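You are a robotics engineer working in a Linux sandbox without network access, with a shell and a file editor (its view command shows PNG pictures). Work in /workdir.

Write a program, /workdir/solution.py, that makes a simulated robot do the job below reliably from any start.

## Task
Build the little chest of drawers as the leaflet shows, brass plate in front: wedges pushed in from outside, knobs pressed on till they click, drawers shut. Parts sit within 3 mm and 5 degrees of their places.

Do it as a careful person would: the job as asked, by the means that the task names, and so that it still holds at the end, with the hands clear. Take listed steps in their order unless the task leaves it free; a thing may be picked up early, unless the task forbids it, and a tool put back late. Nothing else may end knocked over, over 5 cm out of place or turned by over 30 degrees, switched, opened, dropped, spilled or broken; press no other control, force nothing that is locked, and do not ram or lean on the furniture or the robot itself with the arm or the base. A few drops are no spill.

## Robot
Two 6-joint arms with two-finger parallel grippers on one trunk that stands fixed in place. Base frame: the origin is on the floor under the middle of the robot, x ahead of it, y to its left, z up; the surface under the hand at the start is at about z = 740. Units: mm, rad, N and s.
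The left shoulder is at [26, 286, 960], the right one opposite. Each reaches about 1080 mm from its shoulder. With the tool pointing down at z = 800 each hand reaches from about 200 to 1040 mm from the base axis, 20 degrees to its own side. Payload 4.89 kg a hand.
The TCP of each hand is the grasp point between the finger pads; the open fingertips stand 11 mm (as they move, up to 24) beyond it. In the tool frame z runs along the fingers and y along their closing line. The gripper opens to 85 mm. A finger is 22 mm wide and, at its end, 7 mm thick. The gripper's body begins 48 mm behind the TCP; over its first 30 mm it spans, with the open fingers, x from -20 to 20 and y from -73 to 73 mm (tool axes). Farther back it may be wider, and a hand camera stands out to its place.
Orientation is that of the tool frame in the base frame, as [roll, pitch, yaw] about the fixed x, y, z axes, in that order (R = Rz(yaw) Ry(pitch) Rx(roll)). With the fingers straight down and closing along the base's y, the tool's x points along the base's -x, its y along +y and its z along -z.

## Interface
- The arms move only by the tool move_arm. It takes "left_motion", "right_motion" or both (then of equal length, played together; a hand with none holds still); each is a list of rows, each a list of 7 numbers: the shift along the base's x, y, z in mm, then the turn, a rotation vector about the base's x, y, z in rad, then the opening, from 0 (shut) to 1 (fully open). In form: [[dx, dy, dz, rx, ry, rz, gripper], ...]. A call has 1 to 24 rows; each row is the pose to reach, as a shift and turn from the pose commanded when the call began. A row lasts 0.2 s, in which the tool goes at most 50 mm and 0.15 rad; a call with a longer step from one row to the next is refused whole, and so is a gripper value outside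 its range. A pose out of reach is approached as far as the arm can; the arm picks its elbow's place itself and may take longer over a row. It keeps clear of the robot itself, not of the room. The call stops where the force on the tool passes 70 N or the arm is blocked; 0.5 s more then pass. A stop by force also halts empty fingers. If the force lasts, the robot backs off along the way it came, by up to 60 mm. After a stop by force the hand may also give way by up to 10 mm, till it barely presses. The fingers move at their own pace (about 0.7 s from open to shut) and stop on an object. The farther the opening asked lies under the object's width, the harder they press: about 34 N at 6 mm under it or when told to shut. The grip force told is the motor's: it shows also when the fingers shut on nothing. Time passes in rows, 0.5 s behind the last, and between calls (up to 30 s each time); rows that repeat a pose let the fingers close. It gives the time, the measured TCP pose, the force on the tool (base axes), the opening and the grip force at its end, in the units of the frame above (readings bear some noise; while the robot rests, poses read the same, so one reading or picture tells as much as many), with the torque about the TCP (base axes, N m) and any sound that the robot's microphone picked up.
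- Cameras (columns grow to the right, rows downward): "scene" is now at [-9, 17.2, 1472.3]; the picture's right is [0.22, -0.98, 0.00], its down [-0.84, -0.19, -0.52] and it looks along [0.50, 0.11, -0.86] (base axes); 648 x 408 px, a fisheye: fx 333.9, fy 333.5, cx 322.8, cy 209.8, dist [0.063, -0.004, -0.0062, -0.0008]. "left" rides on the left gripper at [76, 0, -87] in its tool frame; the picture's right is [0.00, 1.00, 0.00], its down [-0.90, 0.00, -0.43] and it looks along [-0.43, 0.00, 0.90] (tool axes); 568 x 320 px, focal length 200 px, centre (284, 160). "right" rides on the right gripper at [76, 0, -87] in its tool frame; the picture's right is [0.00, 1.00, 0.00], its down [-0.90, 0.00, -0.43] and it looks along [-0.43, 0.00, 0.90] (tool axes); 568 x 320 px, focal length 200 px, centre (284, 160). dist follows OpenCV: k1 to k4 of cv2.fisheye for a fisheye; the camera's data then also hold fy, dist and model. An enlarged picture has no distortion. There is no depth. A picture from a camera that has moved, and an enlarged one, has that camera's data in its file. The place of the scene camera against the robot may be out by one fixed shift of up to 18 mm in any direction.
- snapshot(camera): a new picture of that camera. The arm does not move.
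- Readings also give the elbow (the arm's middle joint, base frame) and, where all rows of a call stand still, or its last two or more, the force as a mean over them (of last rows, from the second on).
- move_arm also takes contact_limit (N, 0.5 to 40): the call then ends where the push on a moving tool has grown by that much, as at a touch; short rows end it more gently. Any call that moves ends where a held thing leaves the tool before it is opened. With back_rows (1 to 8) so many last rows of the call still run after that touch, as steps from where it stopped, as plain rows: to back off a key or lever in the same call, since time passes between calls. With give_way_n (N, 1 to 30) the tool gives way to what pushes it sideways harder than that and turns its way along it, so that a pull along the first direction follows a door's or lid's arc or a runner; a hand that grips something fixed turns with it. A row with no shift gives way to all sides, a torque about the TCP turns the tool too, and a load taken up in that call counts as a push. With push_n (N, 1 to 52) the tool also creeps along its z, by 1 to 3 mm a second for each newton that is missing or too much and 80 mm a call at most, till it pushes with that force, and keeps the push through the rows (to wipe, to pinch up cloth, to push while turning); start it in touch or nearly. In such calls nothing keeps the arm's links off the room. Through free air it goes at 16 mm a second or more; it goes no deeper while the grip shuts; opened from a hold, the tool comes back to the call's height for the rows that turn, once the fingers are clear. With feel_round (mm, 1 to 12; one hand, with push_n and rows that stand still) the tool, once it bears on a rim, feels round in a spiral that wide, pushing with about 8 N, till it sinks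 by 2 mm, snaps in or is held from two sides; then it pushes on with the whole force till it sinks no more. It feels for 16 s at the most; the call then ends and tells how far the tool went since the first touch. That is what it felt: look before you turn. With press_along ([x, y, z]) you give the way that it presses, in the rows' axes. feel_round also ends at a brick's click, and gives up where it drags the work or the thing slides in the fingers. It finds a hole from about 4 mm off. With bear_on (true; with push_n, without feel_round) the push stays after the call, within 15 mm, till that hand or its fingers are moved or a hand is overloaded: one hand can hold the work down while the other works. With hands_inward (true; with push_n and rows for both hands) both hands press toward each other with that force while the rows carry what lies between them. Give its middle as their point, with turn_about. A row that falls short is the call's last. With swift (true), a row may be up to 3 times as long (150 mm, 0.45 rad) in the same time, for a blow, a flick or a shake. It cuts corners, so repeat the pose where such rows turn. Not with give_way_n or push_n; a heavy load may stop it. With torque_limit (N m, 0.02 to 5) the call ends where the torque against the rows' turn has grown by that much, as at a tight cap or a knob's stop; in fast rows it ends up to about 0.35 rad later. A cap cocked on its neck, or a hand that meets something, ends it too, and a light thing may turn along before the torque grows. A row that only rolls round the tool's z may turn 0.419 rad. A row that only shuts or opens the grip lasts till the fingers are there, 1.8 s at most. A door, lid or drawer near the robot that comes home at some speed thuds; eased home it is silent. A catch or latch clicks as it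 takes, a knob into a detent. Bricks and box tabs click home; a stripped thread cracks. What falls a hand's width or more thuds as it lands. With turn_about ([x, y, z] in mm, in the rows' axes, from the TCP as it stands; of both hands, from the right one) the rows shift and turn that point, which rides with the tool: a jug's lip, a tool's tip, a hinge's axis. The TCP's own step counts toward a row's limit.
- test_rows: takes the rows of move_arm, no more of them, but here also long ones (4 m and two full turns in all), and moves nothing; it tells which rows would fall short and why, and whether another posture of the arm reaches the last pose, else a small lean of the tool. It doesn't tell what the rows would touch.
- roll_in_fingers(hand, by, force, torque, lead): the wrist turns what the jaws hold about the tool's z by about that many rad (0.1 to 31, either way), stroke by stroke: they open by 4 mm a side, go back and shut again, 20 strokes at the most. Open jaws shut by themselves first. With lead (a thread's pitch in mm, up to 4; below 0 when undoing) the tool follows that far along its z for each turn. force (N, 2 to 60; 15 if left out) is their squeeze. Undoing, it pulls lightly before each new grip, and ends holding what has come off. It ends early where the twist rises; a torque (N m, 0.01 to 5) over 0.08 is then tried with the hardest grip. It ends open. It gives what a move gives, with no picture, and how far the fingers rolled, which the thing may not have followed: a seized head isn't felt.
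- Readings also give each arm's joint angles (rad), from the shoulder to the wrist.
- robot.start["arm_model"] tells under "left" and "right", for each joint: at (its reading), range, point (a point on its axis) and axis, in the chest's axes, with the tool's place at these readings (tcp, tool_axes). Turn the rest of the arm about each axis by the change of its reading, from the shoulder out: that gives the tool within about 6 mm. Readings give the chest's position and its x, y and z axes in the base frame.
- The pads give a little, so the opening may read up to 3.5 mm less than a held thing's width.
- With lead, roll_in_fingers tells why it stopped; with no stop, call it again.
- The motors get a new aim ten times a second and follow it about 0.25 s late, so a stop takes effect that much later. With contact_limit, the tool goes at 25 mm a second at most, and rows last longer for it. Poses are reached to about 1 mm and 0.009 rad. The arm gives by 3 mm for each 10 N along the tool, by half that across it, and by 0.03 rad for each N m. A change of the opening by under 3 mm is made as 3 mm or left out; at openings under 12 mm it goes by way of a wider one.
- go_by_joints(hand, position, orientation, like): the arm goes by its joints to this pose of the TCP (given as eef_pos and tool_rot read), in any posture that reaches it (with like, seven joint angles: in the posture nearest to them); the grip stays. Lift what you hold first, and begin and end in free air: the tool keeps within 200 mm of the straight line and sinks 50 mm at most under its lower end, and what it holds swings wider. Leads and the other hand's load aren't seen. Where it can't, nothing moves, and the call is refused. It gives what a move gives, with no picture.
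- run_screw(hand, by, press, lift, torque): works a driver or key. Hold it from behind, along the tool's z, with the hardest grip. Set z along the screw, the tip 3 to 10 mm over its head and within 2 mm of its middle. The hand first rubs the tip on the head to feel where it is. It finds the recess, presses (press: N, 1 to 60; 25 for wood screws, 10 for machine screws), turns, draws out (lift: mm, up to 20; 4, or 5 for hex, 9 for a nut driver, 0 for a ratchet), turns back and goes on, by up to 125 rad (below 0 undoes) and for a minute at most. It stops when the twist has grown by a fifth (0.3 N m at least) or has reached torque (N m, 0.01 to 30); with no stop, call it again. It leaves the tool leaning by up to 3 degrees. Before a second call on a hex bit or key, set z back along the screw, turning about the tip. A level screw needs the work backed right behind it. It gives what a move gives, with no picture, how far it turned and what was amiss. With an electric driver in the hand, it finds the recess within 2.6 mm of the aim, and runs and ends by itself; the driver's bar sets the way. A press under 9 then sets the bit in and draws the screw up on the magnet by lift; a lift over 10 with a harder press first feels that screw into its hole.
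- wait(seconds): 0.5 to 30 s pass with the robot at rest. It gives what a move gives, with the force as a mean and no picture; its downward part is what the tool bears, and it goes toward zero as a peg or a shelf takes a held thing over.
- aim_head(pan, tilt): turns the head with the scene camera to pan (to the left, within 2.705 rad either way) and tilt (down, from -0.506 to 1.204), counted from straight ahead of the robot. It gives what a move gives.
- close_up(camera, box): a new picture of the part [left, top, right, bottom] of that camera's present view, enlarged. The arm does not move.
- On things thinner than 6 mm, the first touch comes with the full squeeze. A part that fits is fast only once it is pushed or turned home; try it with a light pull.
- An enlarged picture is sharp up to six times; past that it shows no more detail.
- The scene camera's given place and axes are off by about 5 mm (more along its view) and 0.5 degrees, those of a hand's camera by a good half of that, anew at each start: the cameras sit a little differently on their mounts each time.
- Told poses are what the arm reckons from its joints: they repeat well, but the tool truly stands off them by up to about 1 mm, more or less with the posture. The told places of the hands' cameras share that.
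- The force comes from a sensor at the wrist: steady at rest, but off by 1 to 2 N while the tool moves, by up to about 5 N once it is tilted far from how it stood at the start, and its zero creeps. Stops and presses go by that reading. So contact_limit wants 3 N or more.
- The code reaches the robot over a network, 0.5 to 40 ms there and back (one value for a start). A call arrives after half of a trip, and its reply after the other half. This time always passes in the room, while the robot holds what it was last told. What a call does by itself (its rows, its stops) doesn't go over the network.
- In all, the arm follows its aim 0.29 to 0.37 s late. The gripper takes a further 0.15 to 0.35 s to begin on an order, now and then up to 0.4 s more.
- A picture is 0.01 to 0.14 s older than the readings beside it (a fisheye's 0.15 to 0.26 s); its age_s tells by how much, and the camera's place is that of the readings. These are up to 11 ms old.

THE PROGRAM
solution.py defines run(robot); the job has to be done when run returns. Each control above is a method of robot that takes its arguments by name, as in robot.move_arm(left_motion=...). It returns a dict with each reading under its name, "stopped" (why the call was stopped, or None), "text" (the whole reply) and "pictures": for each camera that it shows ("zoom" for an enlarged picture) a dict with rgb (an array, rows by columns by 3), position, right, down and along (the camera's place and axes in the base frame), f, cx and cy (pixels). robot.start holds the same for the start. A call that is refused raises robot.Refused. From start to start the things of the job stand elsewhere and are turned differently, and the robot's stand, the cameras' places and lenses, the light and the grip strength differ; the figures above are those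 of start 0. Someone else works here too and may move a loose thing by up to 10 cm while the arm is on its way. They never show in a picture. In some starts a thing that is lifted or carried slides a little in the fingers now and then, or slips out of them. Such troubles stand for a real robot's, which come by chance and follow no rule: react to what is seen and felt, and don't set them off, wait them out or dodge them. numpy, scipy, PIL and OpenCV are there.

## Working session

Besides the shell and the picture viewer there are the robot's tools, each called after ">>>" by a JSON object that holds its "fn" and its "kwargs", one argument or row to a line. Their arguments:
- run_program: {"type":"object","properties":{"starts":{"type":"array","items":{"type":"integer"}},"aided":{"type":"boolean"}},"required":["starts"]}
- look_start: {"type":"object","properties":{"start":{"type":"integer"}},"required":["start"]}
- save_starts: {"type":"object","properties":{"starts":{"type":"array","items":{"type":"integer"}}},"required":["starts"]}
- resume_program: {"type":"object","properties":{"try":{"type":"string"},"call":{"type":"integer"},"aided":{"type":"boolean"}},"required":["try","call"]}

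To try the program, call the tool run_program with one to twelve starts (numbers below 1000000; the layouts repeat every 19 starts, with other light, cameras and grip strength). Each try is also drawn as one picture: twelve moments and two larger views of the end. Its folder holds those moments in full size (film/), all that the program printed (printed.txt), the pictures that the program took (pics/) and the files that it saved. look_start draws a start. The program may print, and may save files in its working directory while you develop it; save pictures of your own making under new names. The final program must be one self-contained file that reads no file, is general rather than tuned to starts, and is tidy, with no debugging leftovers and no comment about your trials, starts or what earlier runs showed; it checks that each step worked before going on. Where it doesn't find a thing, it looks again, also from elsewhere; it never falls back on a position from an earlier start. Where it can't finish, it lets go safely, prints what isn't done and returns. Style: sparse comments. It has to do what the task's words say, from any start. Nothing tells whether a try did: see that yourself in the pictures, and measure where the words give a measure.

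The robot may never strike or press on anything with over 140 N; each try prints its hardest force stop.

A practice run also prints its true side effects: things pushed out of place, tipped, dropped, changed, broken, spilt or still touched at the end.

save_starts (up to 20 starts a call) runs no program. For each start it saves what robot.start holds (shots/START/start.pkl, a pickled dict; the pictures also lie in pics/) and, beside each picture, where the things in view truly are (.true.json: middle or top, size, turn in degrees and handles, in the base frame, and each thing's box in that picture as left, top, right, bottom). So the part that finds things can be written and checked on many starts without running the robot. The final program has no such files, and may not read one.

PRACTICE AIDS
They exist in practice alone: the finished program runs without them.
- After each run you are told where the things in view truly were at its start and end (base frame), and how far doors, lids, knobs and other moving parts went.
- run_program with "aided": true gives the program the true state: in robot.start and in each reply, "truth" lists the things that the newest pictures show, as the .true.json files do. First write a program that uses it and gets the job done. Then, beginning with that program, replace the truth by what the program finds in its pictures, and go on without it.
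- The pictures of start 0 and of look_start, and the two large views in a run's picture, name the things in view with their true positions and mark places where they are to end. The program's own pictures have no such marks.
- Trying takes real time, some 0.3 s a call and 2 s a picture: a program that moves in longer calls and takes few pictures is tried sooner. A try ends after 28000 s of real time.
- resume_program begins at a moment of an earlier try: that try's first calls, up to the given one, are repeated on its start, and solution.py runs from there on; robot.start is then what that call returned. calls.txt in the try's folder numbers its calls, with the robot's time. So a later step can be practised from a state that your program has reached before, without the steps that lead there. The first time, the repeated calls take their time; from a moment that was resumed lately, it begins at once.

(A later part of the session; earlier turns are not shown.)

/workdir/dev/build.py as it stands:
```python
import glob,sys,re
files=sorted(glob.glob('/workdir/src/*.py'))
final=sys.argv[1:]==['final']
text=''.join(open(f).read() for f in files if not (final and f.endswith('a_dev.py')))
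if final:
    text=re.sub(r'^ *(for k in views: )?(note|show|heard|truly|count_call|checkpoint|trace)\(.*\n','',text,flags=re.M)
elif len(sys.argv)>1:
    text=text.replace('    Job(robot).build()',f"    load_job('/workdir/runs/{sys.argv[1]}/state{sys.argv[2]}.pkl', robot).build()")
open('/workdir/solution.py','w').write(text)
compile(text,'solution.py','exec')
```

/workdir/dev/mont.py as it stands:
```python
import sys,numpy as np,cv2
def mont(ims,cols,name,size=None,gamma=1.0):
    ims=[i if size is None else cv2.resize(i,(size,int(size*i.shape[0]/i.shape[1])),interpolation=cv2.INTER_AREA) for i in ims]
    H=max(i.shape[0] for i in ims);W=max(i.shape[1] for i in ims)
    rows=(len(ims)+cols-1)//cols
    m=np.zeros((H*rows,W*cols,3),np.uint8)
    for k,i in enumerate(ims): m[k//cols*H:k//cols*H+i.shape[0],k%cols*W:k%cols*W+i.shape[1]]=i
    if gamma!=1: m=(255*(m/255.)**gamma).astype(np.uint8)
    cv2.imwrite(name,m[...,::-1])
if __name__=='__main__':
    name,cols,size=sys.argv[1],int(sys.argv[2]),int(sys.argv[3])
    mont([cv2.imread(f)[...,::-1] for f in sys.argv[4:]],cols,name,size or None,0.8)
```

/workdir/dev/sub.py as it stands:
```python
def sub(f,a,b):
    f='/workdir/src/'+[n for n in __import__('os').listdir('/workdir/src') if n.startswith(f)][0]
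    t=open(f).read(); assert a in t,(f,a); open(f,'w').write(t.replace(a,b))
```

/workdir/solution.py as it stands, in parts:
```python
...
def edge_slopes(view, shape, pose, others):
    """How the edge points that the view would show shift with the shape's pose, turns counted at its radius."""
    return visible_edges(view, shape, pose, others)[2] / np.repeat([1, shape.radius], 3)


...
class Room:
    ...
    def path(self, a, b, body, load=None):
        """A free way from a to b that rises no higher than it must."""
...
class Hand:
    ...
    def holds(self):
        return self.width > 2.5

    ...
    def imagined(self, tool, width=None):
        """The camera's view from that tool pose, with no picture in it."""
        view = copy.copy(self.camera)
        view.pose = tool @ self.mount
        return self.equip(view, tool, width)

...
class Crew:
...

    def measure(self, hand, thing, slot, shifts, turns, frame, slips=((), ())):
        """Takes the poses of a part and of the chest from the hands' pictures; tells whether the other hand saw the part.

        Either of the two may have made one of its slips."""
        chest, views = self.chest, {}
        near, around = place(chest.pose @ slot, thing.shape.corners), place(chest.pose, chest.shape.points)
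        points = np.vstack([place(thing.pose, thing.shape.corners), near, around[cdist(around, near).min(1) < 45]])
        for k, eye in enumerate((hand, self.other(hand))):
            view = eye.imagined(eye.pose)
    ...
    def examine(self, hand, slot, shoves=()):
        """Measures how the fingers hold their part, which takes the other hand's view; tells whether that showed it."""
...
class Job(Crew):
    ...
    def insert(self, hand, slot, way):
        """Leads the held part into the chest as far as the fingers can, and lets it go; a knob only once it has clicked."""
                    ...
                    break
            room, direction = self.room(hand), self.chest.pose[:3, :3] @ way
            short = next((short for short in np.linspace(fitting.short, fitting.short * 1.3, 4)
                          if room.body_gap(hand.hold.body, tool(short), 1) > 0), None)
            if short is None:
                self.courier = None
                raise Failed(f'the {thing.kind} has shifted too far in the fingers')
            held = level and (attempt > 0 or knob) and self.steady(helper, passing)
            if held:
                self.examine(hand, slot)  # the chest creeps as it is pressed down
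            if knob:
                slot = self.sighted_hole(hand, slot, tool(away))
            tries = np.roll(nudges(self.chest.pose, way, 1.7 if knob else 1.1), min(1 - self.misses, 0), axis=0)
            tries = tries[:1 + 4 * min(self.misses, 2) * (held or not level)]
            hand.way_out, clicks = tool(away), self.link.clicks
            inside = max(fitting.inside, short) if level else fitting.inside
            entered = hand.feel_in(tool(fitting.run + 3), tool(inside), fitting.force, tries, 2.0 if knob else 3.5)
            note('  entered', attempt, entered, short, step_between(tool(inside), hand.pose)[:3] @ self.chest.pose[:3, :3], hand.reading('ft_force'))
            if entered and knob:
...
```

```bash
cd /workdir && cat > /tmp/e3.py <<'EOF'
import sys; sys.path.insert(0,'dev')
from sub import sub
sub('j_', '''            if held:
                self.examine(hand, slot)  # the chest creeps as it is pressed down
''', '''            if held and self.sees_chest(hand):
                self.examine(hand, slot)  # the chest creeps as it is pressed down
''')
sub('i_', '''    def measure(self, hand, thing''', '''    def sees_chest(self, hand):
        """Whether the hand's camera sees enough of the chest past the part that it holds."""
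        chest, part = self.chest, (hand.thing.shape, hand.pose @ hand.grip)
        return len(edge_slopes(hand.imagined(hand.pose), chest.shape, chest.pose, [part])) > 150

    def measure(self, hand, thing''')
EOF
python3 /tmp/e3.py && cp -r src src_v7 && timeout 400 python3 dev/fake.py 13 | cut -c1-700 && python3 dev/build.py final && python3 dev/lint.py | head; wc -l solution.py; awk 'length>124' solution.py; grep -nE 'note\(|show\(|open\(|pickle|truth' solution.py
```

```text
===== 13
    site 5.96 []
    site at [644. 140. 758.] -69.62
The chest is built.
cal4 cal4 plint:l0.4 | left :l0.6 w15 | right:l0.3 w18 | parti:l0.4 w17 | back:l1.3 w26 | cover:l0.2 w22 | wedge:l0.7 w22 s20 p10 w35 | wedge:r0.7 w30 s20 p10 w47 | shelf:l1.3 w12 p42 w3 | shelf:l1.8 w15 p42 w5 | drawe:l0.4 w15 p42 w2 | drawe:l0.4 w15 p42 w2 | drawe:l0.4 w12 p42 w4 | drawe:l0.4 w14 p42 w4 | knob:r2.2 w11 s0 h[-12, 30] | knob:r2.3 w9 s0 h[-12, 30] | knob:r2.3 w12 s0 h[-12, 30] | knob:r2.4 w12 s0 h[-12, 30]
rows 2694 calls 358 cpu 40
undefined []
attrs never read []
long Counter({120: 41})
trailing [] triple blank []
comments:
   # Axes as in the finished chest: x to the right, y to the back, z up, from the middle of the plinth's top.
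   SHAPES['knob'].soft |= SHAPES['knob'].points[:, 2] < 16  # its lower ridges show only as outline
   # Where each part belongs, in the order of the leaflet, and the way along which it goes in.
   # The turns in which a part may lie on the table, the usual one first.
   # Per colour: middle and spread of log(red/green), log(blue/green) against the table's, and the range of brightness.
2158 solution.py
```

```bash
cd /workdir && cp solution.py final_027.py && python3 -c "
print([ (b//19)*19+l for b,l in zip(range(21000,140000,9871),(10,11,12,13,14,15,16,6,4,3,9,17))])"
```

```text
[21005, 30867, 40748, 50610, 60491, 70353, 80234, 90085, 99963, 109842, 119709, 129597]
```

>>> {"fn": "run_program", "kwargs": {
  "starts": [21005,30867,40748,50610,60491,70353,80234,90085,99963,109842,119709,129597]
}}

```text
start 21005: the program ran to its end; ended at 1362 s after 700 calls; force stops 0; side effects: none; picture: runs/027_start21005/film.png
truly, at the start (base frame, mm): chest plinth middle [623.0, 55.0, 749.0], turned 114.0 degrees; left chest side middle [905.0, 250.0, 813.0], turned -113.0 degrees; right chest side middle [858.0, 140.0, 813.0], turned -113.0 degrees; chest partition middle [882.0, 195.0, 796.0], turned -113.0 degrees; chest backboard middle [957.0, 163.0, 789.0], turned -113.0 degrees; chest shelf middle [390.0, -188.0, 744.0], turned 59.0 degrees; chest shelf middle [656.0, -388.0, 744.0], turned 144.0 degrees; chest cover board middle [786.0, 338.0, 757.0], turned 38.0 degrees; tusk wedge middle [719.0, -117.0, 747.0], turned 41.0 degrees; tusk wedge middle [645.0, -188.0, 747.0], turned 72.0 degrees; small drawer middle [426.0, 19.0, 758.0], turned -140.0 degrees; small drawer middle [364.0, -29.0, 758.0], turned -130.0 degrees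; small drawer middle [542.0, -70.0, 758.0], turned -147.0 degrees; small drawer middle [504.0, -162.0, 758.0], turned -130.0 degrees; drawer knob middle [470.0, -221.0, 747.0], turned -118.0 degrees; drawer knob middle [500.0, -278.0, 763.0], turned -137.0 degrees
truly, at the end (base frame, mm): chest plinth middle [666.0, 127.0, 749.0], turned -71.0 degrees; left chest side middle [646.0, 188.0, 809.0], turned -71.0 degrees; right chest side middle [687.0, 67.0, 809.0], turned -71.0 degrees; chest partition middle [661.0, 126.0, 792.0], turned -72.0 degrees; chest backboard middle [703.0, 140.0, 797.0], turned 109.0 degrees; chest shelf middle [672.0, 95.0, 799.0], turned 109.0 degrees; chest shelf middle [651.0, 156.0, 799.0], turned 109.0 degrees; chest cover board middle [666.0, 127.0, 857.0], turned -71.0 degrees; tusk wedge middle [646.0, 186.0, 859.0], turned -71.0 degrees; tusk wedge middle [686.0, 68.0, 859.0], turned 109.0 degrees; small drawer middle [672.0, 96.0, 776.0], turned -71.0 degrees; small drawer middle [651.0, 156.0, 776.0], turned -71.0 degrees; small drawer middle [672.0, 96.0, 821.0], turned -72.0 degrees; small drawer middle [651.0, 156.0, 821.0], turned -71.0 degrees; drawer knob middle [608.0, 141.0, 776.0], turned -71.0 degrees; drawer knob middle [629.0, 81.0, 776.0], turned -71.0 degrees
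The chest is built.

start 30867: the program ran to its end; ended at 1465 s after 792 calls; force stops 0; side effects: none; picture: runs/027_start30867/film.png
truly, at the start (base frame, mm): chest plinth middle [746.0, 106.0, 749.0], turned -119.0 degrees; left chest side middle [971.0, 286.0, 813.0], turned -148.0 degrees; right chest side middle [869.0, 223.0, 813.0], turned -148.0 degrees; chest partition middle [920.0, 255.0, 796.0], turned -148.0 degrees; chest backboard middle [963.0, 185.0, 789.0], turned -148.0 degrees; chest shelf middle [370.0, -33.0, 744.0], turned -168.0 degrees; chest shelf middle [482.0, -105.0, 744.0], turned -138.0 degrees; chest cover board middle [757.0, 358.0, 757.0], turned -140.0 degrees; tusk wedge middle [696.0, -104.0, 747.0], turned -83.0 degrees; tusk wedge middle [606.0, -132.0, 747.0], turned 140.0 degrees; small drawer middle [535.0, 95.0, 758.0], turned -147.0 degrees; small drawer middle [452.0, 27.0, 758.0], turned -139.0 degrees; small drawer middle [630.0, 0.0, 758.0], turned -116.0 degrees; small drawer middle [548.0, -53.0, 758.0], turned -144.0 degrees; drawer knob middle [573.0, -218.0, 763.0], turned -125.0 degrees; drawer knob middle [604.0, -239.0, 763.0], turned -125.0 degrees
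truly, at the end (base frame, mm): chest plinth middle [668.0, 175.0, 749.0], turned -64.0 degrees; left chest side middle [640.0, 232.0, 809.0], turned -64.0 degrees; right chest side middle [697.0, 117.0, 809.0], turned -64.0 degrees; chest partition middle [663.0, 172.0, 792.0], turned -64.0 degrees; chest backboard middle [703.0, 192.0, 797.0], turned 116.0 degrees; chest shelf middle [678.0, 144.0, 799.0], turned 116.0 degrees; chest shelf middle [650.0, 201.0, 799.0], turned -64.0 degrees; chest cover board middle [668.0, 175.0, 857.0], turned 116.0 degrees; tusk wedge middle [641.0, 231.0, 859.0], turned -64.0 degrees; tusk wedge middle [696.0, 119.0, 859.0], turned 116.0 degrees; small drawer middle [650.0, 201.0, 776.0], turned -64.0 degrees; small drawer middle [678.0, 143.0, 776.0], turned -64.0 degrees; small drawer middle [650.0, 201.0, 821.0], turned -64.0 degrees; small drawer middle [678.0, 144.0, 821.0], turned -64.0 degrees; drawer knob middle [609.0, 181.0, 776.0], turned -64.0 degrees; drawer knob middle [638.0, 124.0, 821.0], turned -64.0 degrees
Setback: the plinth is not to be seen
The chest is built.

start 40748: the program ran to its end; ended at 1430 s after 738 calls; force stops 0; side effects: none; picture: runs/027_start40748/film.png
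truly, at the start (base frame, mm): chest plinth middle [748.0, -104.0, 749.0], turned -56.0 degrees; left chest side middle [965.0, 136.0, 813.0], turned -143.0 degrees; right chest side middle [869.0, 64.0, 813.0], turned -143.0 degrees; chest partition middle [917.0, 100.0, 796.0], turned -143.0 degrees; chest backboard middle [966.0, 35.0, 789.0], turned -143.0 degrees; chest shelf middle [426.0, -259.0, 744.0], turned -61.0 degrees; chest shelf middle [595.0, -483.0, 744.0], turned -15.0 degrees; chest cover board middle [680.0, 128.0, 757.0], turned 18.0 degrees; tusk wedge middle [655.0, -212.0, 747.0], turned -136.0 degrees; tusk wedge middle [577.0, -300.0, 747.0], turned 69.0 degrees; small drawer middle [536.0, -9.0, 758.0], turned -134.0 degrees; small drawer middle [377.0, -138.0, 758.0], turned -143.0 degrees; small drawer middle [586.0, -169.0, 758.0], turned -153.0 degrees; small drawer middle [531.0, -228.0, 758.0], turned -141.0 degrees; drawer knob middle [498.0, -346.0, 763.0], turned -159.0 degrees; drawer knob middle [512.0, -382.0, 763.0], turned -159.0 degrees
truly, at the end (base frame, mm): chest plinth middle [736.0, -42.0, 749.0], turned -138.0 degrees; left chest side middle [784.0, 1.0, 809.0], turned -138.0 degrees; right chest side middle [689.0, -85.0, 809.0], turned -138.0 degrees; chest partition middle [732.0, -38.0, 792.0], turned -138.0 degrees; chest backboard middle [762.0, -71.0, 797.0], turned -138.0 degrees; chest shelf middle [757.0, -17.0, 799.0], turned -138.0 degrees; chest cover board middle [736.0, -42.0, 857.0], turned 42.0 degrees; tusk wedge middle [689.0, -84.0, 859.0], turned 42.0 degrees; tusk wedge middle [782.0, 0.0, 859.0], turned -138.0 degrees; small drawer middle [756.0, -18.0, 821.0], turned -137.0 degrees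; small drawer middle [756.0, -18.0, 776.0], turned -138.0 degrees; small drawer middle [709.0, -60.0, 776.0], turned -138.0 degrees; small drawer middle [709.0, -60.0, 821.0], turned -138.0 degrees; drawer knob middle [678.0, -27.0, 776.0], turned -138.0 degrees; drawer knob middle [725.0, 16.0, 776.0], turned 42.0 degrees; drawer knob middle [679.0, -27.0, 821.0], turned -138.0 degrees
Setback: the drawer slipped out of the left hand
The chest is built.

start 50610: the program ran to its end; ended at 1412 s after 744 calls; force stops 0; side effects: none; picture: runs/027_start50610/film.png
truly, at the start (base frame, mm): chest plinth middle [618.0, 128.0, 749.0], turned 140.0 degrees; left chest side middle [891.0, 210.0, 813.0], turned -143.0 degrees; right chest side middle [796.0, 137.0, 813.0], turned -143.0 degrees; chest partition middle [843.0, 173.0, 796.0], turned -143.0 degrees; chest backboard middle [893.0, 108.0, 789.0], turned -143.0 degrees; chest shelf middle [335.0, -95.0, 744.0], turned 56.0 degrees; chest shelf middle [453.0, -179.0, 744.0], turned -134.0 degrees; chest cover board middle [805.0, 349.0, 757.0], turned -134.0 degrees; tusk wedge middle [741.0, -50.0, 747.0], turned -103.0 degrees; tusk wedge middle [672.0, -180.0, 747.0], turned 44.0 degrees; small drawer middle [498.0, 79.0, 758.0], turned -128.0 degrees; small drawer middle [382.0, 22.0, 758.0], turned -146.0 degrees; small drawer middle [595.0, -55.0, 758.0], turned -141.0 degrees; small drawer middle [483.0, -92.0, 758.0], turned -124.0 degrees; drawer knob middle [509.0, -228.0, 763.0], turned -127.0 degrees; drawer knob middle [539.0, -251.0, 763.0], turned -127.0 degrees
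truly, at the end (base frame, mm): chest plinth middle [654.0, 139.0, 749.0], turned -64.0 degrees; left chest side middle [626.0, 197.0, 809.0], turned -64.0 degrees; right chest side middle [682.0, 82.0, 809.0], turned -64.0 degrees; chest partition middle [649.0, 137.0, 792.0], turned -64.0 degrees; chest backboard middle [689.0, 156.0, 797.0], turned 116.0 degrees; chest shelf middle [636.0, 166.0, 799.0], turned 116.0 degrees; chest shelf middle [664.0, 108.0, 799.0], turned -64.0 degrees; chest cover board middle [654.0, 139.0, 857.0], turned 116.0 degrees; tusk wedge middle [626.0, 195.0, 859.0], turned -64.0 degrees; tusk wedge middle [681.0, 83.0, 859.0], turned 116.0 degrees; small drawer middle [636.0, 166.0, 776.0], turned -64.0 degrees; small drawer middle [664.0, 108.0, 776.0], turned -64.0 degrees; small drawer middle [664.0, 109.0, 821.0], turned -64.0 degrees; small drawer middle [636.0, 166.0, 821.0], turned -64.0 degrees; drawer knob middle [623.0, 88.0, 776.0], turned -64.0 degrees; drawer knob middle [623.0, 89.0, 821.0], turned -64.0 degrees
Setback: the drawer is not where it was
The chest is built.

start 60491: the program ran to its end; ended at 1485 s after 774 calls; force stops 0; side effects: none; picture: runs/027_start60491/film.png
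truly, at the start (base frame, mm): chest plinth middle [405.0, 26.0, 749.0], turned 1.0 degrees; left chest side middle [436.0, 343.0, 813.0], turned -83.0 degrees; right chest side middle [449.0, 224.0, 813.0], turned -83.0 degrees; chest partition middle [443.0, 284.0, 796.0], turned -83.0 degrees; chest backboard middle [524.0, 293.0, 789.0], turned -83.0 degrees; chest shelf middle [278.0, -287.0, 744.0], turned 180.0 degrees; chest shelf middle [470.0, -251.0, 744.0], turned 167.0 degrees; chest cover board middle [299.0, 314.0, 757.0], turned -95.0 degrees; tusk wedge middle [546.0, -102.0, 747.0], turned -135.0 degrees; tusk wedge middle [697.0, -149.0, 747.0], turned 1.0 degrees; small drawer middle [277.0, -94.0, 758.0], turned -98.0 degrees; small drawer middle [263.0, -196.0, 758.0], turned -75.0 degrees; small drawer middle [428.0, -111.0, 758.0], turned -110.0 degrees; small drawer middle [366.0, -230.0, 758.0], turned -88.0 degrees; drawer knob middle [598.0, -290.0, 763.0], turned -60.0 degrees; drawer knob middle [666.0, -250.0, 746.0], turned 41.0 degrees
truly, at the end (base frame, mm): chest plinth middle [508.0, 53.0, 749.0], turned -92.0 degrees; left chest side middle [510.0, 117.0, 809.0], turned -92.0 degrees; right chest side middle [506.0, -11.0, 809.0], turned -92.0 degrees; chest partition middle [503.0, 53.0, 792.0], turned -92.0 degrees; chest backboard middle [547.0, 52.0, 797.0], turned -92.0 degrees; chest shelf middle [503.0, 21.0, 799.0], turned -92.0 degrees; chest shelf middle [505.0, 85.0, 799.0], turned -92.0 degrees; chest cover board middle [508.0, 53.0, 857.0], turned -92.0 degrees; tusk wedge middle [506.0, -9.0, 859.0], turned 88.0 degrees; tusk wedge middle [510.0, 115.0, 859.0], turned -92.0 degrees; small drawer middle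 [504.0, 84.0, 776.0], turned -92.0 degrees; small drawer middle [502.0, 21.0, 776.0], turned -92.0 degrees; small drawer middle [505.0, 85.0, 821.0], turned -92.0 degrees; small drawer middle [502.0, 21.0, 821.0], turned -92.0 degrees; drawer knob middle [459.0, 87.0, 821.0], turned -92.0 degrees; drawer knob middle [459.0, 86.0, 776.0], turned 88.0 degrees
Setback: the knob is not where it was
The chest is built.

start 70353: the program ran to its end; ended at 1372 s after 711 calls; force stops 0; side effects: none; picture: runs/027_start70353/film.png
truly, at the start (base frame, mm): chest plinth middle [706.0, 194.0, 749.0], turned 87.0 degrees; left chest side middle [913.0, 379.0, 813.0], turned -123.0 degrees; right chest side middle [848.0, 278.0, 813.0], turned -123.0 degrees; chest partition middle [881.0, 328.0, 796.0], turned -123.0 degrees; chest backboard middle [949.0, 284.0, 789.0], turned -123.0 degrees; chest shelf middle [379.0, 14.0, 744.0], turned -25.0 degrees; chest shelf middle [510.0, -90.0, 744.0], turned -143.0 degrees; chest cover board middle [827.0, 501.0, 757.0], turned -146.0 degrees; tusk wedge middle [678.0, -6.0, 747.0], turned 65.0 degrees; tusk wedge middle [623.0, -42.0, 747.0], turned 29.0 degrees; small drawer middle [527.0, 152.0, 758.0], turned -143.0 degrees; small drawer middle [443.0, 109.0, 758.0], turned -120.0 degrees; small drawer middle [592.0, 61.0, 758.0], turned -134.0 degrees; small drawer middle [534.0, 6.0, 758.0], turned -147.0 degrees; drawer knob middle [681.0, -93.0, 763.0], turned -156.0 degrees; drawer knob middle [697.0, -128.0, 763.0], turned -156.0 degrees
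truly, at the end (base frame, mm): chest plinth middle [683.0, 248.0, 749.0], turned -63.0 degrees; left chest side middle [654.0, 306.0, 809.0], turned -63.0 degrees; right chest side middle [712.0, 191.0, 809.0], turned -63.0 degrees; chest partition middle [678.0, 246.0, 792.0], turned -63.0 degrees; chest backboard middle [717.0, 266.0, 797.0], turned 117.0 degrees; chest shelf middle [664.0, 275.0, 799.0], turned 117.0 degrees; chest shelf middle [694.0, 218.0, 799.0], turned 117.0 degrees; chest cover board middle [683.0, 249.0, 857.0], turned 117.0 degrees; tusk wedge middle [711.0, 193.0, 859.0], turned 117.0 degrees; tusk wedge middle [654.0, 304.0, 859.0], turned -63.0 degrees; small drawer middle [664.0, 275.0, 776.0], turned -63.0 degrees; small drawer middle [693.0, 218.0, 776.0], turned -63.0 degrees; small drawer middle [664.0, 275.0, 821.0], turned -63.0 degrees; small drawer middle [694.0, 217.0, 821.0], turned -63.0 degrees; drawer knob middle [653.0, 197.0, 776.0], turned -63.0 degrees; drawer knob middle [653.0, 197.0, 821.0], turned 117.0 degrees
The chest is built.

start 80234: the program ran to its end; ended at 1406 s after 733 calls; force stops 0; side effects: none; picture: runs/027_start80234/film.png
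truly, at the start (base frame, mm): chest plinth middle [658.0, 179.0, 749.0], turned -118.0 degrees; left chest side middle [968.0, 229.0, 813.0], turned -148.0 degrees; right chest side middle [866.0, 165.0, 813.0], turned -148.0 degrees; chest partition middle [917.0, 197.0, 796.0], turned -148.0 degrees; chest backboard middle [960.0, 127.0, 789.0], turned -148.0 degrees; chest shelf middle [394.0, -71.0, 744.0], turned -173.0 degrees; chest shelf middle [498.0, -161.0, 744.0], turned 21.0 degrees; chest cover board middle [812.0, 343.0, 757.0], turned -137.0 degrees; tusk wedge middle [773.0, -20.0, 747.0], turned -131.0 degrees; tusk wedge middle [691.0, -121.0, 747.0], turned -84.0 degrees; small drawer middle [567.0, 58.0, 758.0], turned -139.0 degrees; small drawer middle [482.0, -19.0, 758.0], turned -150.0 degrees; small drawer middle [636.0, -33.0, 758.0], turned -134.0 degrees; small drawer middle [583.0, -112.0, 758.0], turned -130.0 degrees; drawer knob middle [596.0, -205.0, 763.0], turned -128.0 degrees; drawer knob middle [626.0, -229.0, 763.0], turned -128.0 degrees
truly, at the end (base frame, mm): chest plinth middle [712.0, 139.0, 749.0], turned -71.0 degrees; left chest side middle [692.0, 200.0, 809.0], turned -71.0 degrees; right chest side middle [734.0, 79.0, 809.0], turned -71.0 degrees; chest partition middle [707.0, 137.0, 792.0], turned -71.0 degrees; chest backboard middle [749.0, 152.0, 797.0], turned 109.0 degrees; chest shelf middle [698.0, 168.0, 799.0], turned -71.0 degrees; chest shelf middle [719.0, 107.0, 799.0], turned 110.0 degrees; chest cover board middle [712.0, 139.0, 857.0], turned 109.0 degrees; tusk wedge middle [733.0, 81.0, 859.0], turned 109.0 degrees; tusk wedge middle [692.0, 198.0, 859.0], turned -71.0 degrees; small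 drawer middle [698.0, 168.0, 776.0], turned -71.0 degrees; small drawer middle [719.0, 107.0, 776.0], turned -71.0 degrees; small drawer middle [719.0, 107.0, 821.0], turned -71.0 degrees; small drawer middle [698.0, 167.0, 821.0], turned -71.0 degrees; drawer knob middle [676.0, 93.0, 776.0], turned 104.0 degrees; drawer knob middle [676.0, 92.0, 821.0], turned 109.0 degrees
Setback: the knob is not where it was
The chest is built.

start 90085: the program ran to its end; ended at 1518 s after 783 calls; force stops 0; side effects: none; picture: runs/027_start90085/film.png
truly, at the start (base frame, mm): chest plinth middle [730.0, -6.0, 749.0], turned -42.0 degrees; left chest side middle [936.0, 132.0, 813.0], turned -128.0 degrees; right chest side middle [862.0, 38.0, 813.0], turned -128.0 degrees; chest partition middle [899.0, 85.0, 796.0], turned -128.0 degrees; chest backboard middle [963.0, 34.0, 789.0], turned -128.0 degrees; chest shelf middle [361.0, -207.0, 744.0], turned -155.0 degrees; chest shelf middle [434.0, -329.0, 744.0], turned -133.0 degrees; chest cover board middle [777.0, 223.0, 757.0], turned -127.0 degrees; tusk wedge middle [691.0, -283.0, 747.0], turned -126.0 degrees; tusk wedge middle [560.0, -260.0, 747.0], turned 96.0 degrees; small drawer middle [567.0, -57.0, 758.0], turned -128.0 degrees; small drawer middle [444.0, -66.0, 758.0], turned -152.0 degrees; small drawer middle [649.0, -155.0, 758.0], turned -104.0 degrees; small drawer middle [486.0, -193.0, 758.0], turned -131.0 degrees; drawer knob middle [531.0, -341.0, 763.0], turned -138.0 degrees; drawer knob middle [557.0, -369.0, 763.0], turned -138.0 degrees
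truly, at the end (base frame, mm): chest plinth middle [701.0, 18.0, 749.0], turned -70.0 degrees; left chest side middle [679.0, 78.0, 809.0], turned -70.0 degrees; right chest side middle [723.0, -43.0, 809.0], turned -70.0 degrees; chest partition middle [695.0, 16.0, 792.0], turned -70.0 degrees; chest backboard middle [737.0, 31.0, 797.0], turned -70.0 degrees; chest shelf middle [685.0, 46.0, 799.0], turned -70.0 degrees; chest shelf middle [707.0, -14.0, 799.0], turned -70.0 degrees; chest cover board middle [700.0, 18.0, 857.0], turned 110.0 degrees; tusk wedge middle [722.0, -41.0, 859.0], turned 110.0 degrees; tusk wedge middle [679.0, 77.0, 859.0], turned -70.0 degrees; small drawer middle [707.0, -14.0, 821.0], turned -70.0 degrees; small drawer middle [707.0, -14.0, 776.0], turned -70.0 degrees; small drawer middle [685.0, 46.0, 821.0], turned -70.0 degrees; small drawer middle [685.0, 46.0, 776.0], turned -70.0 degrees; drawer knob middle [664.0, -29.0, 776.0], turned -70.0 degrees; drawer knob middle [643.0, 30.0, 776.0], turned -70.0 degrees
Setback: the right hand was stopped: it fell short
Setback: the shelf is not where it was
The chest is built.

start 99963: the program ran to its end; ended at 1561 s after 828 calls; force stops 0; side effects: none; picture: runs/027_start99963/film.png
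truly, at the start (base frame, mm): chest plinth middle [737.0, -14.0, 749.0], turned 136.0 degrees; left chest side middle [860.0, 203.0, 813.0], turned -150.0 degrees; right chest side middle [756.0, 143.0, 813.0], turned -150.0 degrees; chest partition middle [808.0, 173.0, 796.0], turned -150.0 degrees; chest backboard middle [849.0, 102.0, 789.0], turned -150.0 degrees; chest shelf middle [517.0, 171.0, 744.0], turned 19.0 degrees; chest shelf middle [648.0, -261.0, 744.0], turned -145.0 degrees; chest cover board middle [733.0, 339.0, 757.0], turned 35.0 degrees; tusk wedge middle [722.0, -136.0, 747.0], turned -129.0 degrees; tusk wedge middle [565.0, -151.0, 747.0], turned -81.0 degrees; small drawer middle [591.0, 94.0, 758.0], turned -133.0 degrees; small drawer middle [457.0, 16.0, 758.0], turned -136.0 degrees; small drawer middle [608.0, -36.0, 758.0], turned -132.0 degrees; small drawer middle [459.0, -82.0, 758.0], turned -136.0 degrees; drawer knob middle [490.0, -175.0, 763.0], turned -121.0 degrees; drawer knob middle [534.0, -168.0, 747.0], turned 157.0 degrees
truly, at the end (base frame, mm): chest plinth middle [714.0, -64.0, 749.0], turned -123.0 degrees; left chest side middle [749.0, -10.0, 809.0], turned -123.0 degrees; right chest side middle [679.0, -117.0, 809.0], turned -123.0 degrees; chest partition middle [709.0, -61.0, 792.0], turned -123.0 degrees; chest backboard middle [746.0, -84.0, 797.0], turned -123.0 degrees; chest shelf middle [728.0, -34.0, 799.0], turned 57.0 degrees; chest shelf middle [692.0, -88.0, 799.0], turned -123.0 degrees; chest cover board middle [714.0, -64.0, 857.0], turned 57.0 degrees; tusk wedge middle [748.0, -12.0, 859.0], turned -123.0 degrees; tusk wedge middle [680.0, -116.0, 859.0], turned 57.0 degrees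; small drawer middle [727.0, -34.0, 776.0], turned -123.0 degrees; small drawer middle [728.0, -34.0, 821.0], turned -123.0 degrees; small drawer middle [692.0, -88.0, 776.0], turned -123.0 degrees; small drawer middle [693.0, -87.0, 821.0], turned -123.0 degrees; drawer knob middle [655.0, -63.0, 776.0], turned -123.0 degrees; drawer knob middle [689.0, -10.0, 776.0], turned -124.0 degrees
Setback: the plinth is not to be seen
Setback: the drawer slipped out of the left hand
The chest is built.

start 109842: the program ran to its end; ended at 1322 s after 695 calls; force stops 0; side effects: none; picture: runs/027_start109842/film.png
truly, at the start (base frame, mm): chest plinth middle [628.0, 215.0, 749.0], turned -76.0 degrees; left chest side middle [933.0, 338.0, 813.0], turned -124.0 degrees; right chest side middle [867.0, 238.0, 813.0], turned -124.0 degrees; chest partition middle [900.0, 288.0, 796.0], turned -124.0 degrees; chest backboard middle [968.0, 243.0, 789.0], turned -124.0 degrees; chest shelf middle [334.0, 18.0, 744.0], turned -174.0 degrees; chest shelf middle [431.0, -87.0, 744.0], turned -133.0 degrees; chest cover board middle [800.0, 414.0, 757.0], turned -128.0 degrees; tusk wedge middle [701.0, 78.0, 747.0], turned -171.0 degrees; tusk wedge middle [634.0, -115.0, 747.0], turned 20.0 degrees; small drawer middle [478.0, 164.0, 758.0], turned -130.0 degrees; small drawer middle [415.0, 111.0, 758.0], turned -125.0 degrees; small drawer middle [529.0, 66.0, 758.0], turned -128.0 degrees; small drawer middle [496.0, -20.0, 758.0], turned -144.0 degrees; drawer knob middle [515.0, -124.0, 763.0], turned -150.0 degrees; drawer knob middle [534.0, -157.0, 763.0], turned -150.0 degrees
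truly, at the end (base frame, mm): chest plinth middle [666.0, 234.0, 749.0], turned -80.0 degrees; left chest side middle [655.0, 297.0, 809.0], turned -80.0 degrees; right chest side middle [677.0, 171.0, 809.0], turned -80.0 degrees; chest partition middle [660.0, 233.0, 792.0], turned -80.0 degrees; chest backboard middle [704.0, 241.0, 797.0], turned 100.0 degrees; chest shelf middle [667.0, 202.0, 799.0], turned -80.0 degrees; chest shelf middle [656.0, 265.0, 799.0], turned -80.0 degrees; chest cover board middle [666.0, 234.0, 857.0], turned 100.0 degrees; tusk wedge middle [677.0, 173.0, 859.0], turned 100.0 degrees; small drawer middle [656.0, 264.0, 776.0], turned -80.0 degrees; small drawer middle [667.0, 202.0, 776.0], turned -80.0 degrees; small drawer middle [656.0, 264.0, 821.0], turned -80.0 degrees; small drawer middle [667.0, 202.0, 821.0], turned -80.0 degrees; drawer knob middle [622.0, 194.0, 776.0], turned 100.0 degrees; drawer knob middle [622.0, 194.0, 821.0], turned -80.0 degrees
The chest is built.

start 119709: the program ran to its end; ended at 1380 s after 729 calls; force stops 0; side effects: none; picture: runs/027_start119709/film.png
truly, at the start (base frame, mm): chest plinth middle [718.0, 125.0, 749.0], turned 61.0 degrees; left chest side middle [956.0, 340.0, 813.0], turned -162.0 degrees; right chest side middle [842.0, 302.0, 813.0], turned -162.0 degrees; chest partition middle [899.0, 321.0, 796.0], turned -162.0 degrees; chest backboard middle [925.0, 244.0, 789.0], turned -162.0 degrees; chest shelf middle [351.0, -6.0, 744.0], turned 19.0 degrees; chest shelf middle [590.0, -252.0, 744.0], turned -38.0 degrees; chest cover board middle [770.0, 440.0, 757.0], turned -145.0 degrees; tusk wedge middle [642.0, -43.0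, 747.0], turned 133.0 degrees; tusk wedge middle [599.0, -96.0, 747.0], turned -128.0 degrees; small drawer middle [512.0, 143.0, 758.0], turned -121.0 degrees; small drawer middle [440.0, 93.0, 758.0], turned -131.0 degrees; small drawer middle [577.0, 26.0, 758.0], turned -142.0 degrees; small drawer middle [491.0, -8.0, 758.0], turned -116.0 degrees; drawer knob middle [504.0, -154.0, 763.0], turned -121.0 degrees; drawer knob middle [537.0, -173.0, 763.0], turned -121.0 degrees
truly, at the end (base frame, mm): chest plinth middle [677.0, 224.0, 749.0], turned -64.0 degrees; left chest side middle [649.0, 282.0, 809.0], turned -64.0 degrees; right chest side middle [705.0, 167.0, 809.0], turned -64.0 degrees; chest partition middle [672.0, 222.0, 792.0], turned -64.0 degrees; chest backboard middle [711.0, 241.0, 797.0], turned 116.0 degrees; chest shelf middle [659.0, 251.0, 799.0], turned 116.0 degrees; chest shelf middle [687.0, 193.0, 799.0], turned -64.0 degrees; chest cover board middle [677.0, 225.0, 857.0], turned 116.0 degrees; tusk wedge middle [704.0, 168.0, 859.0], turned 116.0 degrees; tusk wedge middle [650.0, 281.0, 859.0], turned -64.0 degrees; small drawer middle [659.0, 251.0, 776.0], turned -64.0 degrees; small drawer middle [686.0, 193.0, 776.0], turned -64.0 degrees; small drawer middle [659.0, 251.0, 821.0], turned -64.0 degrees; small drawer middle [687.0, 193.0, 821.0], turned -64.0 degrees; drawer knob middle [646.0, 174.0, 776.0], turned -64.0 degrees; drawer knob middle [618.0, 232.0, 776.0], turned 101.0 degrees
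Setback: the drawer is not where it was
The chest is built.

start 129597: the program ran to its end; ended at 676 s after 362 calls; force stops 0; side effects: none; picture: runs/027_start129597/film.png
truly, at the start (base frame, mm): chest plinth middle [759.0, 0.0, 749.0], turned -20.0 degrees; left chest side middle [939.0, 273.0, 813.0], turned -117.0 degrees; right chest side middle [884.0, 166.0, 813.0], turned -117.0 degrees; chest partition middle [912.0, 219.0, 796.0], turned -117.0 degrees; chest backboard middle [984.0, 182.0, 789.0], turned -117.0 degrees; chest shelf middle [365.0, -88.0, 744.0], turned -35.0 degrees; chest shelf middle [660.0, -328.0, 744.0], turned -117.0 degrees; chest cover board middle [657.0, 200.0, 757.0], turned -145.0 degrees; tusk wedge middle [710.0, -177.0, 747.0], turned -135.0 degrees; tusk wedge middle [616.0, -201.0, 747.0], turned 18.0 degrees; small drawer middle [520.0, 7.0, 758.0], turned -134.0 degrees; small drawer middle [450.0, -40.0, 758.0], turned -128.0 degrees; small drawer middle [636.0, -82.0, 758.0], turned -136.0 degrees; small drawer middle [559.0, -122.0, 758.0], turned -121.0 degrees; drawer knob middle [519.0, -213.0, 763.0], turned -147.0 degrees; knob block middle [492.0, -208.0, 749.0], turned -147.0 degrees
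truly, at the end (base frame, mm): chest plinth middle [754.0, 44.0, 749.0], turned -123.0 degrees; left chest side middle [789.0, 98.0, 809.0], turned -123.0 degrees; right chest side middle [719.0, -9.0, 809.0], turned -123.0 degrees; chest partition middle [749.0, 48.0, 792.0], turned -123.0 degrees; chest backboard middle [786.0, 23.0, 797.0], turned -123.0 degrees; chest shelf middle [365.0, -88.0, 744.0], turned -35.0 degrees; chest shelf middle [660.0, -328.0, 744.0], turned -117.0 degrees; chest cover board middle [754.0, 44.0, 857.0], turned -123.0 degrees; tusk wedge middle [651.0, -219.0, 747.0], turned -135.0 degrees; small drawer middle [520.0, 7.0, 758.0], turned -134.0 degrees; small drawer middle [450.0, -40.0, 758.0], turned -128.0 degrees; small drawer middle [636.0, -82.0, 758.0], turned -136.0 degrees; small drawer middle [559.0, -122.0, 758.0], turned -121.0 degrees; drawer knob middle [498.0, -181.0, 763.0], turned -147.0 degrees; drawer knob middle [519.0, -213.0, 763.0], turned -147.0 degrees; drawer knob middle [466.0, -202.0, 763.0], turned -147.0 degrees
Setback: the right side slipped out of the left hand
Setback: the left hand was stopped: stopped in row 2 (left hand): the held thing left the tool; the commanded pose is now the measured one
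Setback: the wedge is not where it was
Setback: there is no way to take the wedge
Setback: there is no way to take the wedge
Setback: there is no way to take the wedge
Setback: there is no way to take the wedge
Setback: there is no way to take the wedge
Setback: there is no way to take the wedge
Setback: there is no way to take the wedge
Not done: wedge, shelf, shelf, drawer, drawer, drawer, drawer, knob, knob, knob, knob
```

View /workdir/runs/027_start129597/film.png

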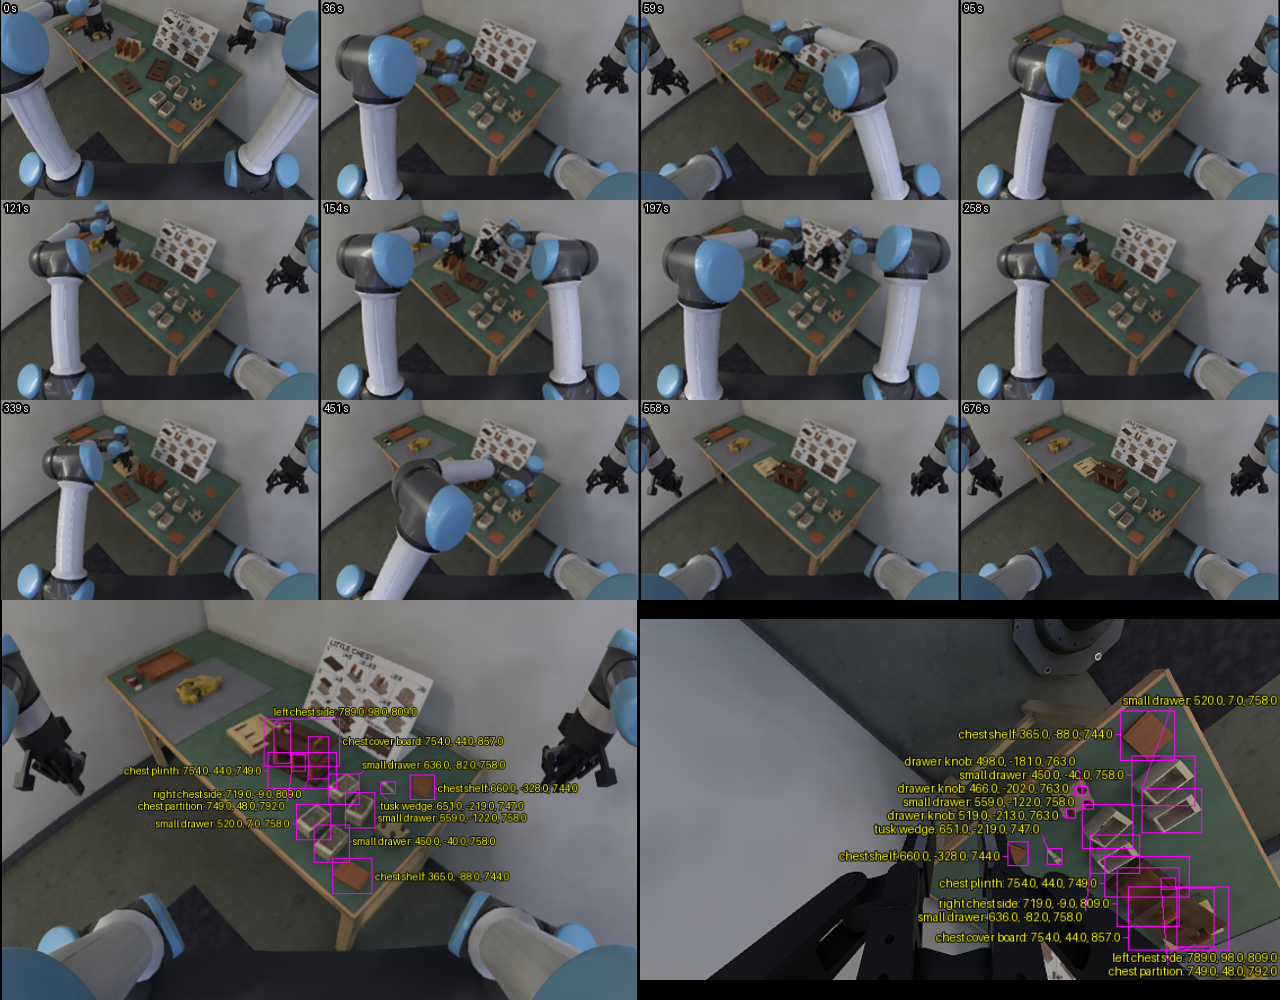

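```bash
cd /workdir; ls runs/027_start129597 runs/027_start129597/film; ls runs/027_start129597/pics | grep png | tail -50 | tr '\n' ' '; sed -n '225,362p' runs/027_start129597/calls.txt | awk '{printf "%s:%s ", $1,$NF} END{print ""}'
```

```text
runs/027_start129597:
calls.txt
film
film.png
pics
printed.txt
solution.py

runs/027_start129597/film:
00_0s.png
01_36s.png
02_59s.png
03_95s.png
04_121s.png
05_154s.png
06_197s.png
07_258s.png
08_339s.png
09_451s.png
10_558s.png
11_676s.png
252_zoom.png 260_zoom.png 261_zoom.png 271_zoom.png 272_zoom.png 278_zoom.png 292_zoom.png 293_zoom.png 300_zoom.png 301_zoom.png 306_zoom.png 307_zoom.png 323_zoom.png 324_zoom.png 331_zoom.png 337_zoom.png 338_zoom.png 339_zoom.png 340_zoom.png 343_zoom.png 347_zoom.png 348_zoom.png 349_zoom.png 350_zoom.png 353_zoom.png 358_zoom.png 359_zoom.png 360_zoom.png 361_zoom.png 364_zoom.png 368_zoom.png 369_zoom.png 370_zoom.png 371_zoom.png 374_zoom.png 379_zoom.png 380_zoom.png 381_zoom.png 382_zoom.png 385_zoom.png 389_zoom.png 390_zoom.png 391_zoom.png 392_zoom.png 395_zoom.png 400_zoom.png 401_zoom.png 402_zoom.png 403_zoom.png 406_zoom.png 225:close_up 226:move_arm 227:move_arm 228:move_arm 229:move_arm 230:move_arm 231:move_arm 232:move_arm 233:wait 234:close_up 235:close_up 236:move_arm 237:move_arm 238:move_arm 239:wait 240:close_up 241:move_arm 242:move_arm 243:move_arm 244:move_arm 245:move_arm 246:move_arm 247:move_arm 248:move_arm 249:move_arm 250:move_arm 251:move_arm 252:wait 253:close_up 254:close_up 255:move_arm 256:move_arm 257:move_arm 258:move_arm 259:move_arm 260:wait 261:close_up 262:close_up 263:move_arm 264:move_arm 265:move_arm 266:wait 267:close_up 268:close_up 269:move_arm 270:move_arm 271:move_arm 272:move_arm 273:move_arm 274:move_arm 275:move_arm 276:move_arm 277:move_arm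 278:move_arm 279:move_arm 280:move_arm 281:wait 282:close_up 283:close_up 284:move_arm 285:move_arm 286:move_arm 287:move_arm 288:move_arm 289:wait 290:close_up 291:move_arm 292:move_arm 293:aim_head 294:wait 295:close_up 296:close_up 297:close_up 298:close_up 299:move_arm 300:wait 301:close_up 302:move_arm 303:aim_head 304:wait 305:close_up 306:close_up 307:close_up 308:close_up 309:move_arm 310:wait 311:close_up 312:move_arm 313:aim_head 314:wait 315:close_up 316:close_up 317:close_up 318:close_up 319:move_arm 320:wait 321:close_up 322:move_arm 323:aim_head 324:wait 325:close_up 326:close_up 327:close_up 328:close_up 329:move_arm 330:wait 331:close_up 332:move_arm 333:aim_head 334:wait 335:close_up 336:close_up 337:close_up 338:close_up 339:move_arm 340:wait 341:close_up 342:move_arm 343:aim_head 344:wait 345:close_up 346:close_up 347:close_up 348:close_up 349:move_arm 350:wait 351:close_up 352:move_arm 353:aim_head 354:wait 355:close_up 356:close_up 357:close_up 358:close_up 359:move_arm 360:wait 361:close_up 362:move_arm 
```

```bash
cd /workdir && P=runs/027_start129597/pics; python3 dev/mont.py pics/m.png 4 450 $P/323_zoom.png $P/324_zoom.png $P/331_zoom.png $P/343_zoom.png $P/337_zoom.png $P/338_zoom.png $P/339_zoom.png $P/340_zoom.png $P/353_zoom.png $P/364_zoom.png $P/374_zoom.png $P/406_zoom.png; cat runs/027_start129597/printed.txt; head -3 runs/027_start129597/calls.txt
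```

```text
Setback: the right side slipped out of the left hand
Setback: the left hand was stopped: stopped in row 2 (left hand): the held thing left the tool; the commanded pose is now the measured one
Setback: the wedge is not where it was
Setback: there is no way to take the wedge
Setback: there is no way to take the wedge
Setback: there is no way to take the wedge
Setback: there is no way to take the wedge
Setback: there is no way to take the wedge
Setback: there is no way to take the wedge
Setback: there is no way to take the wedge
Not done: wedge, shelf, shelf, drawer, drawer, drawer, drawer, knob, knob, knob, knob
1 3.4 s move_arm
2 7.0 s move_arm
3 8.0 s aim_head
```

View /workdir/pics/m.png

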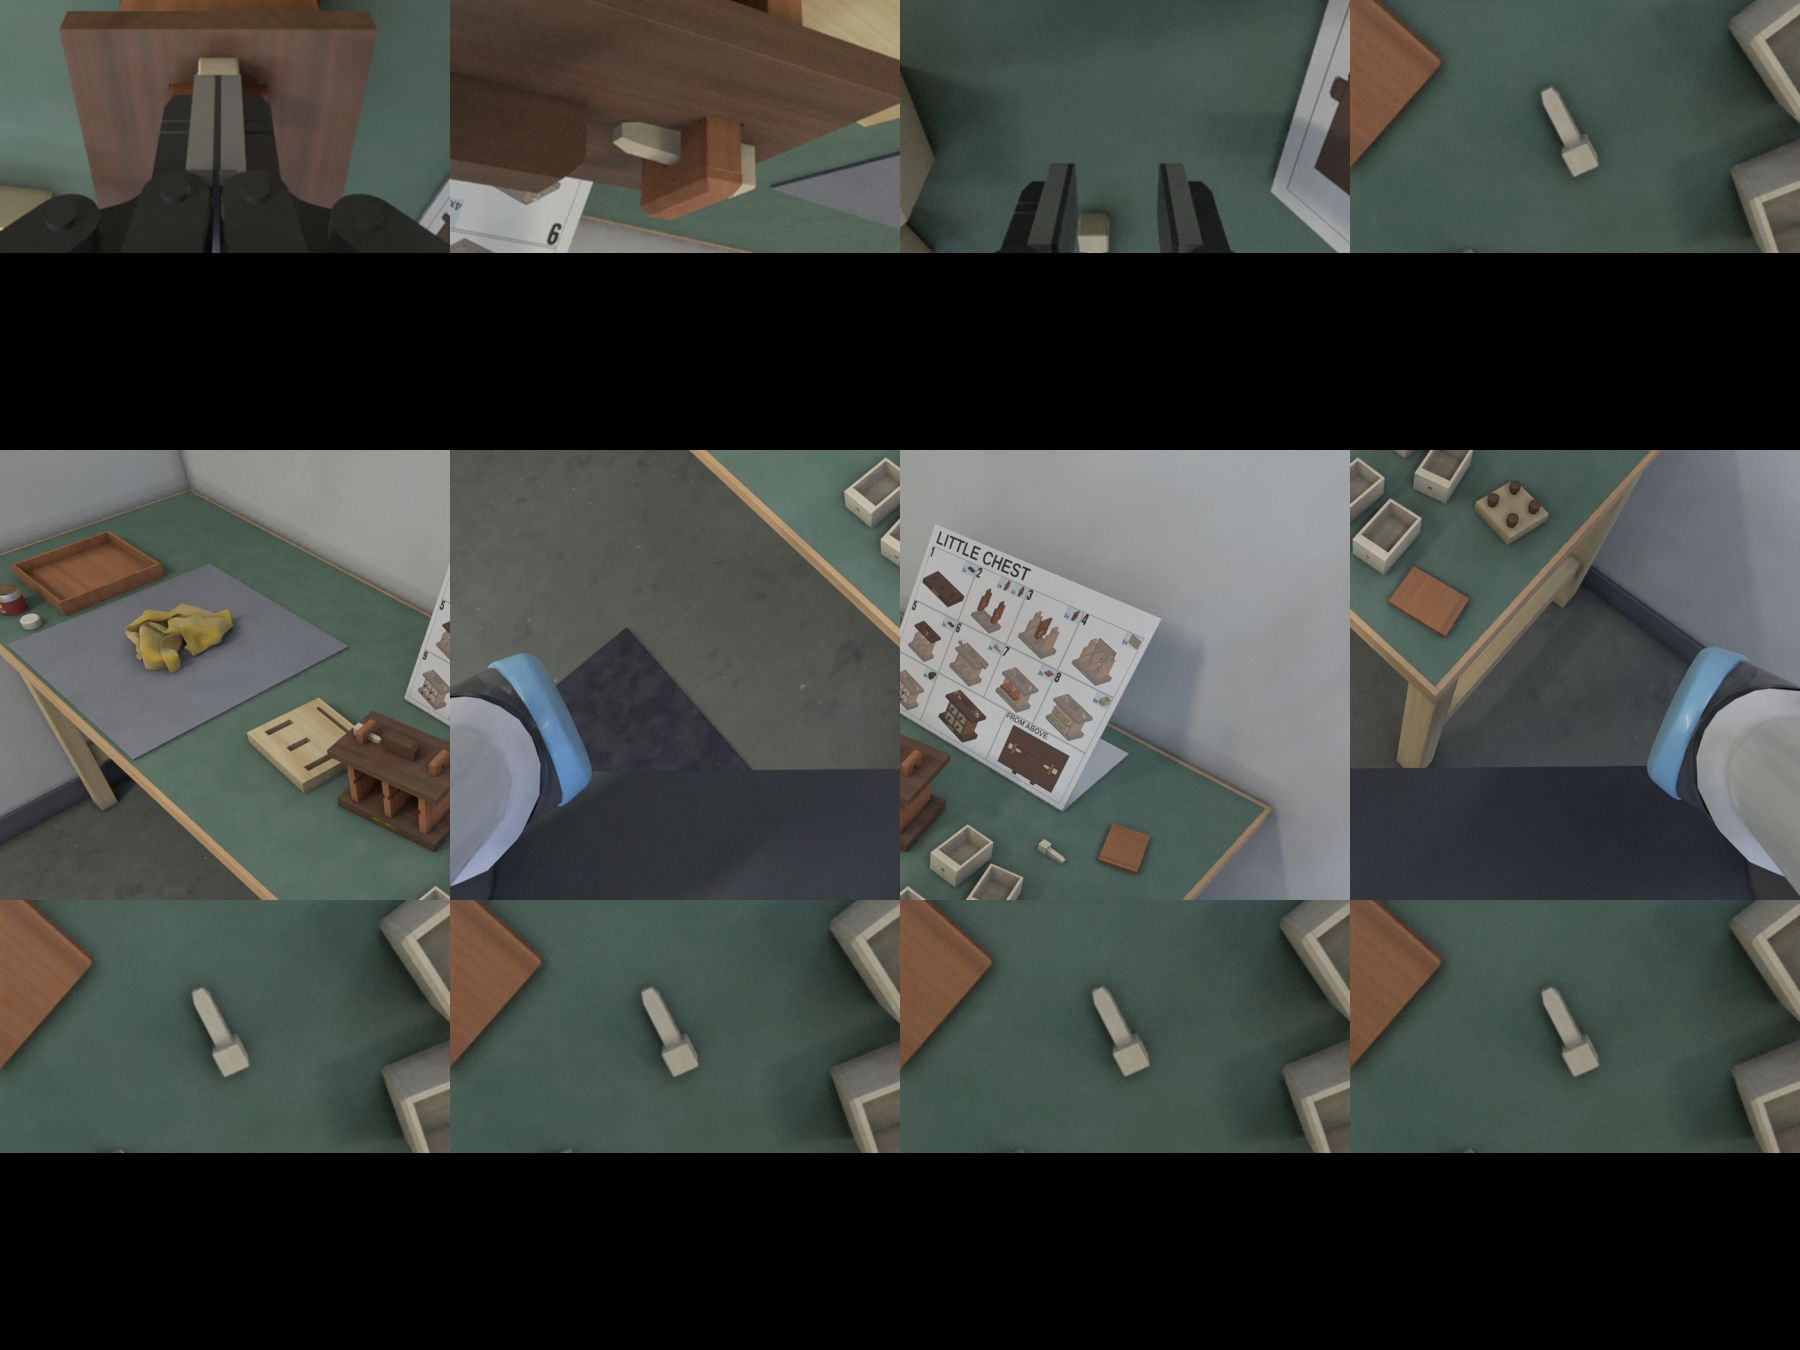

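>>> {"fn": "save_starts", "kwargs": {
  "starts": [129597]
}}

```text
shots/129597: start.pkl, pics/000_scene.true.json, pics/000_right.true.json, pics/000_left.true.json
```

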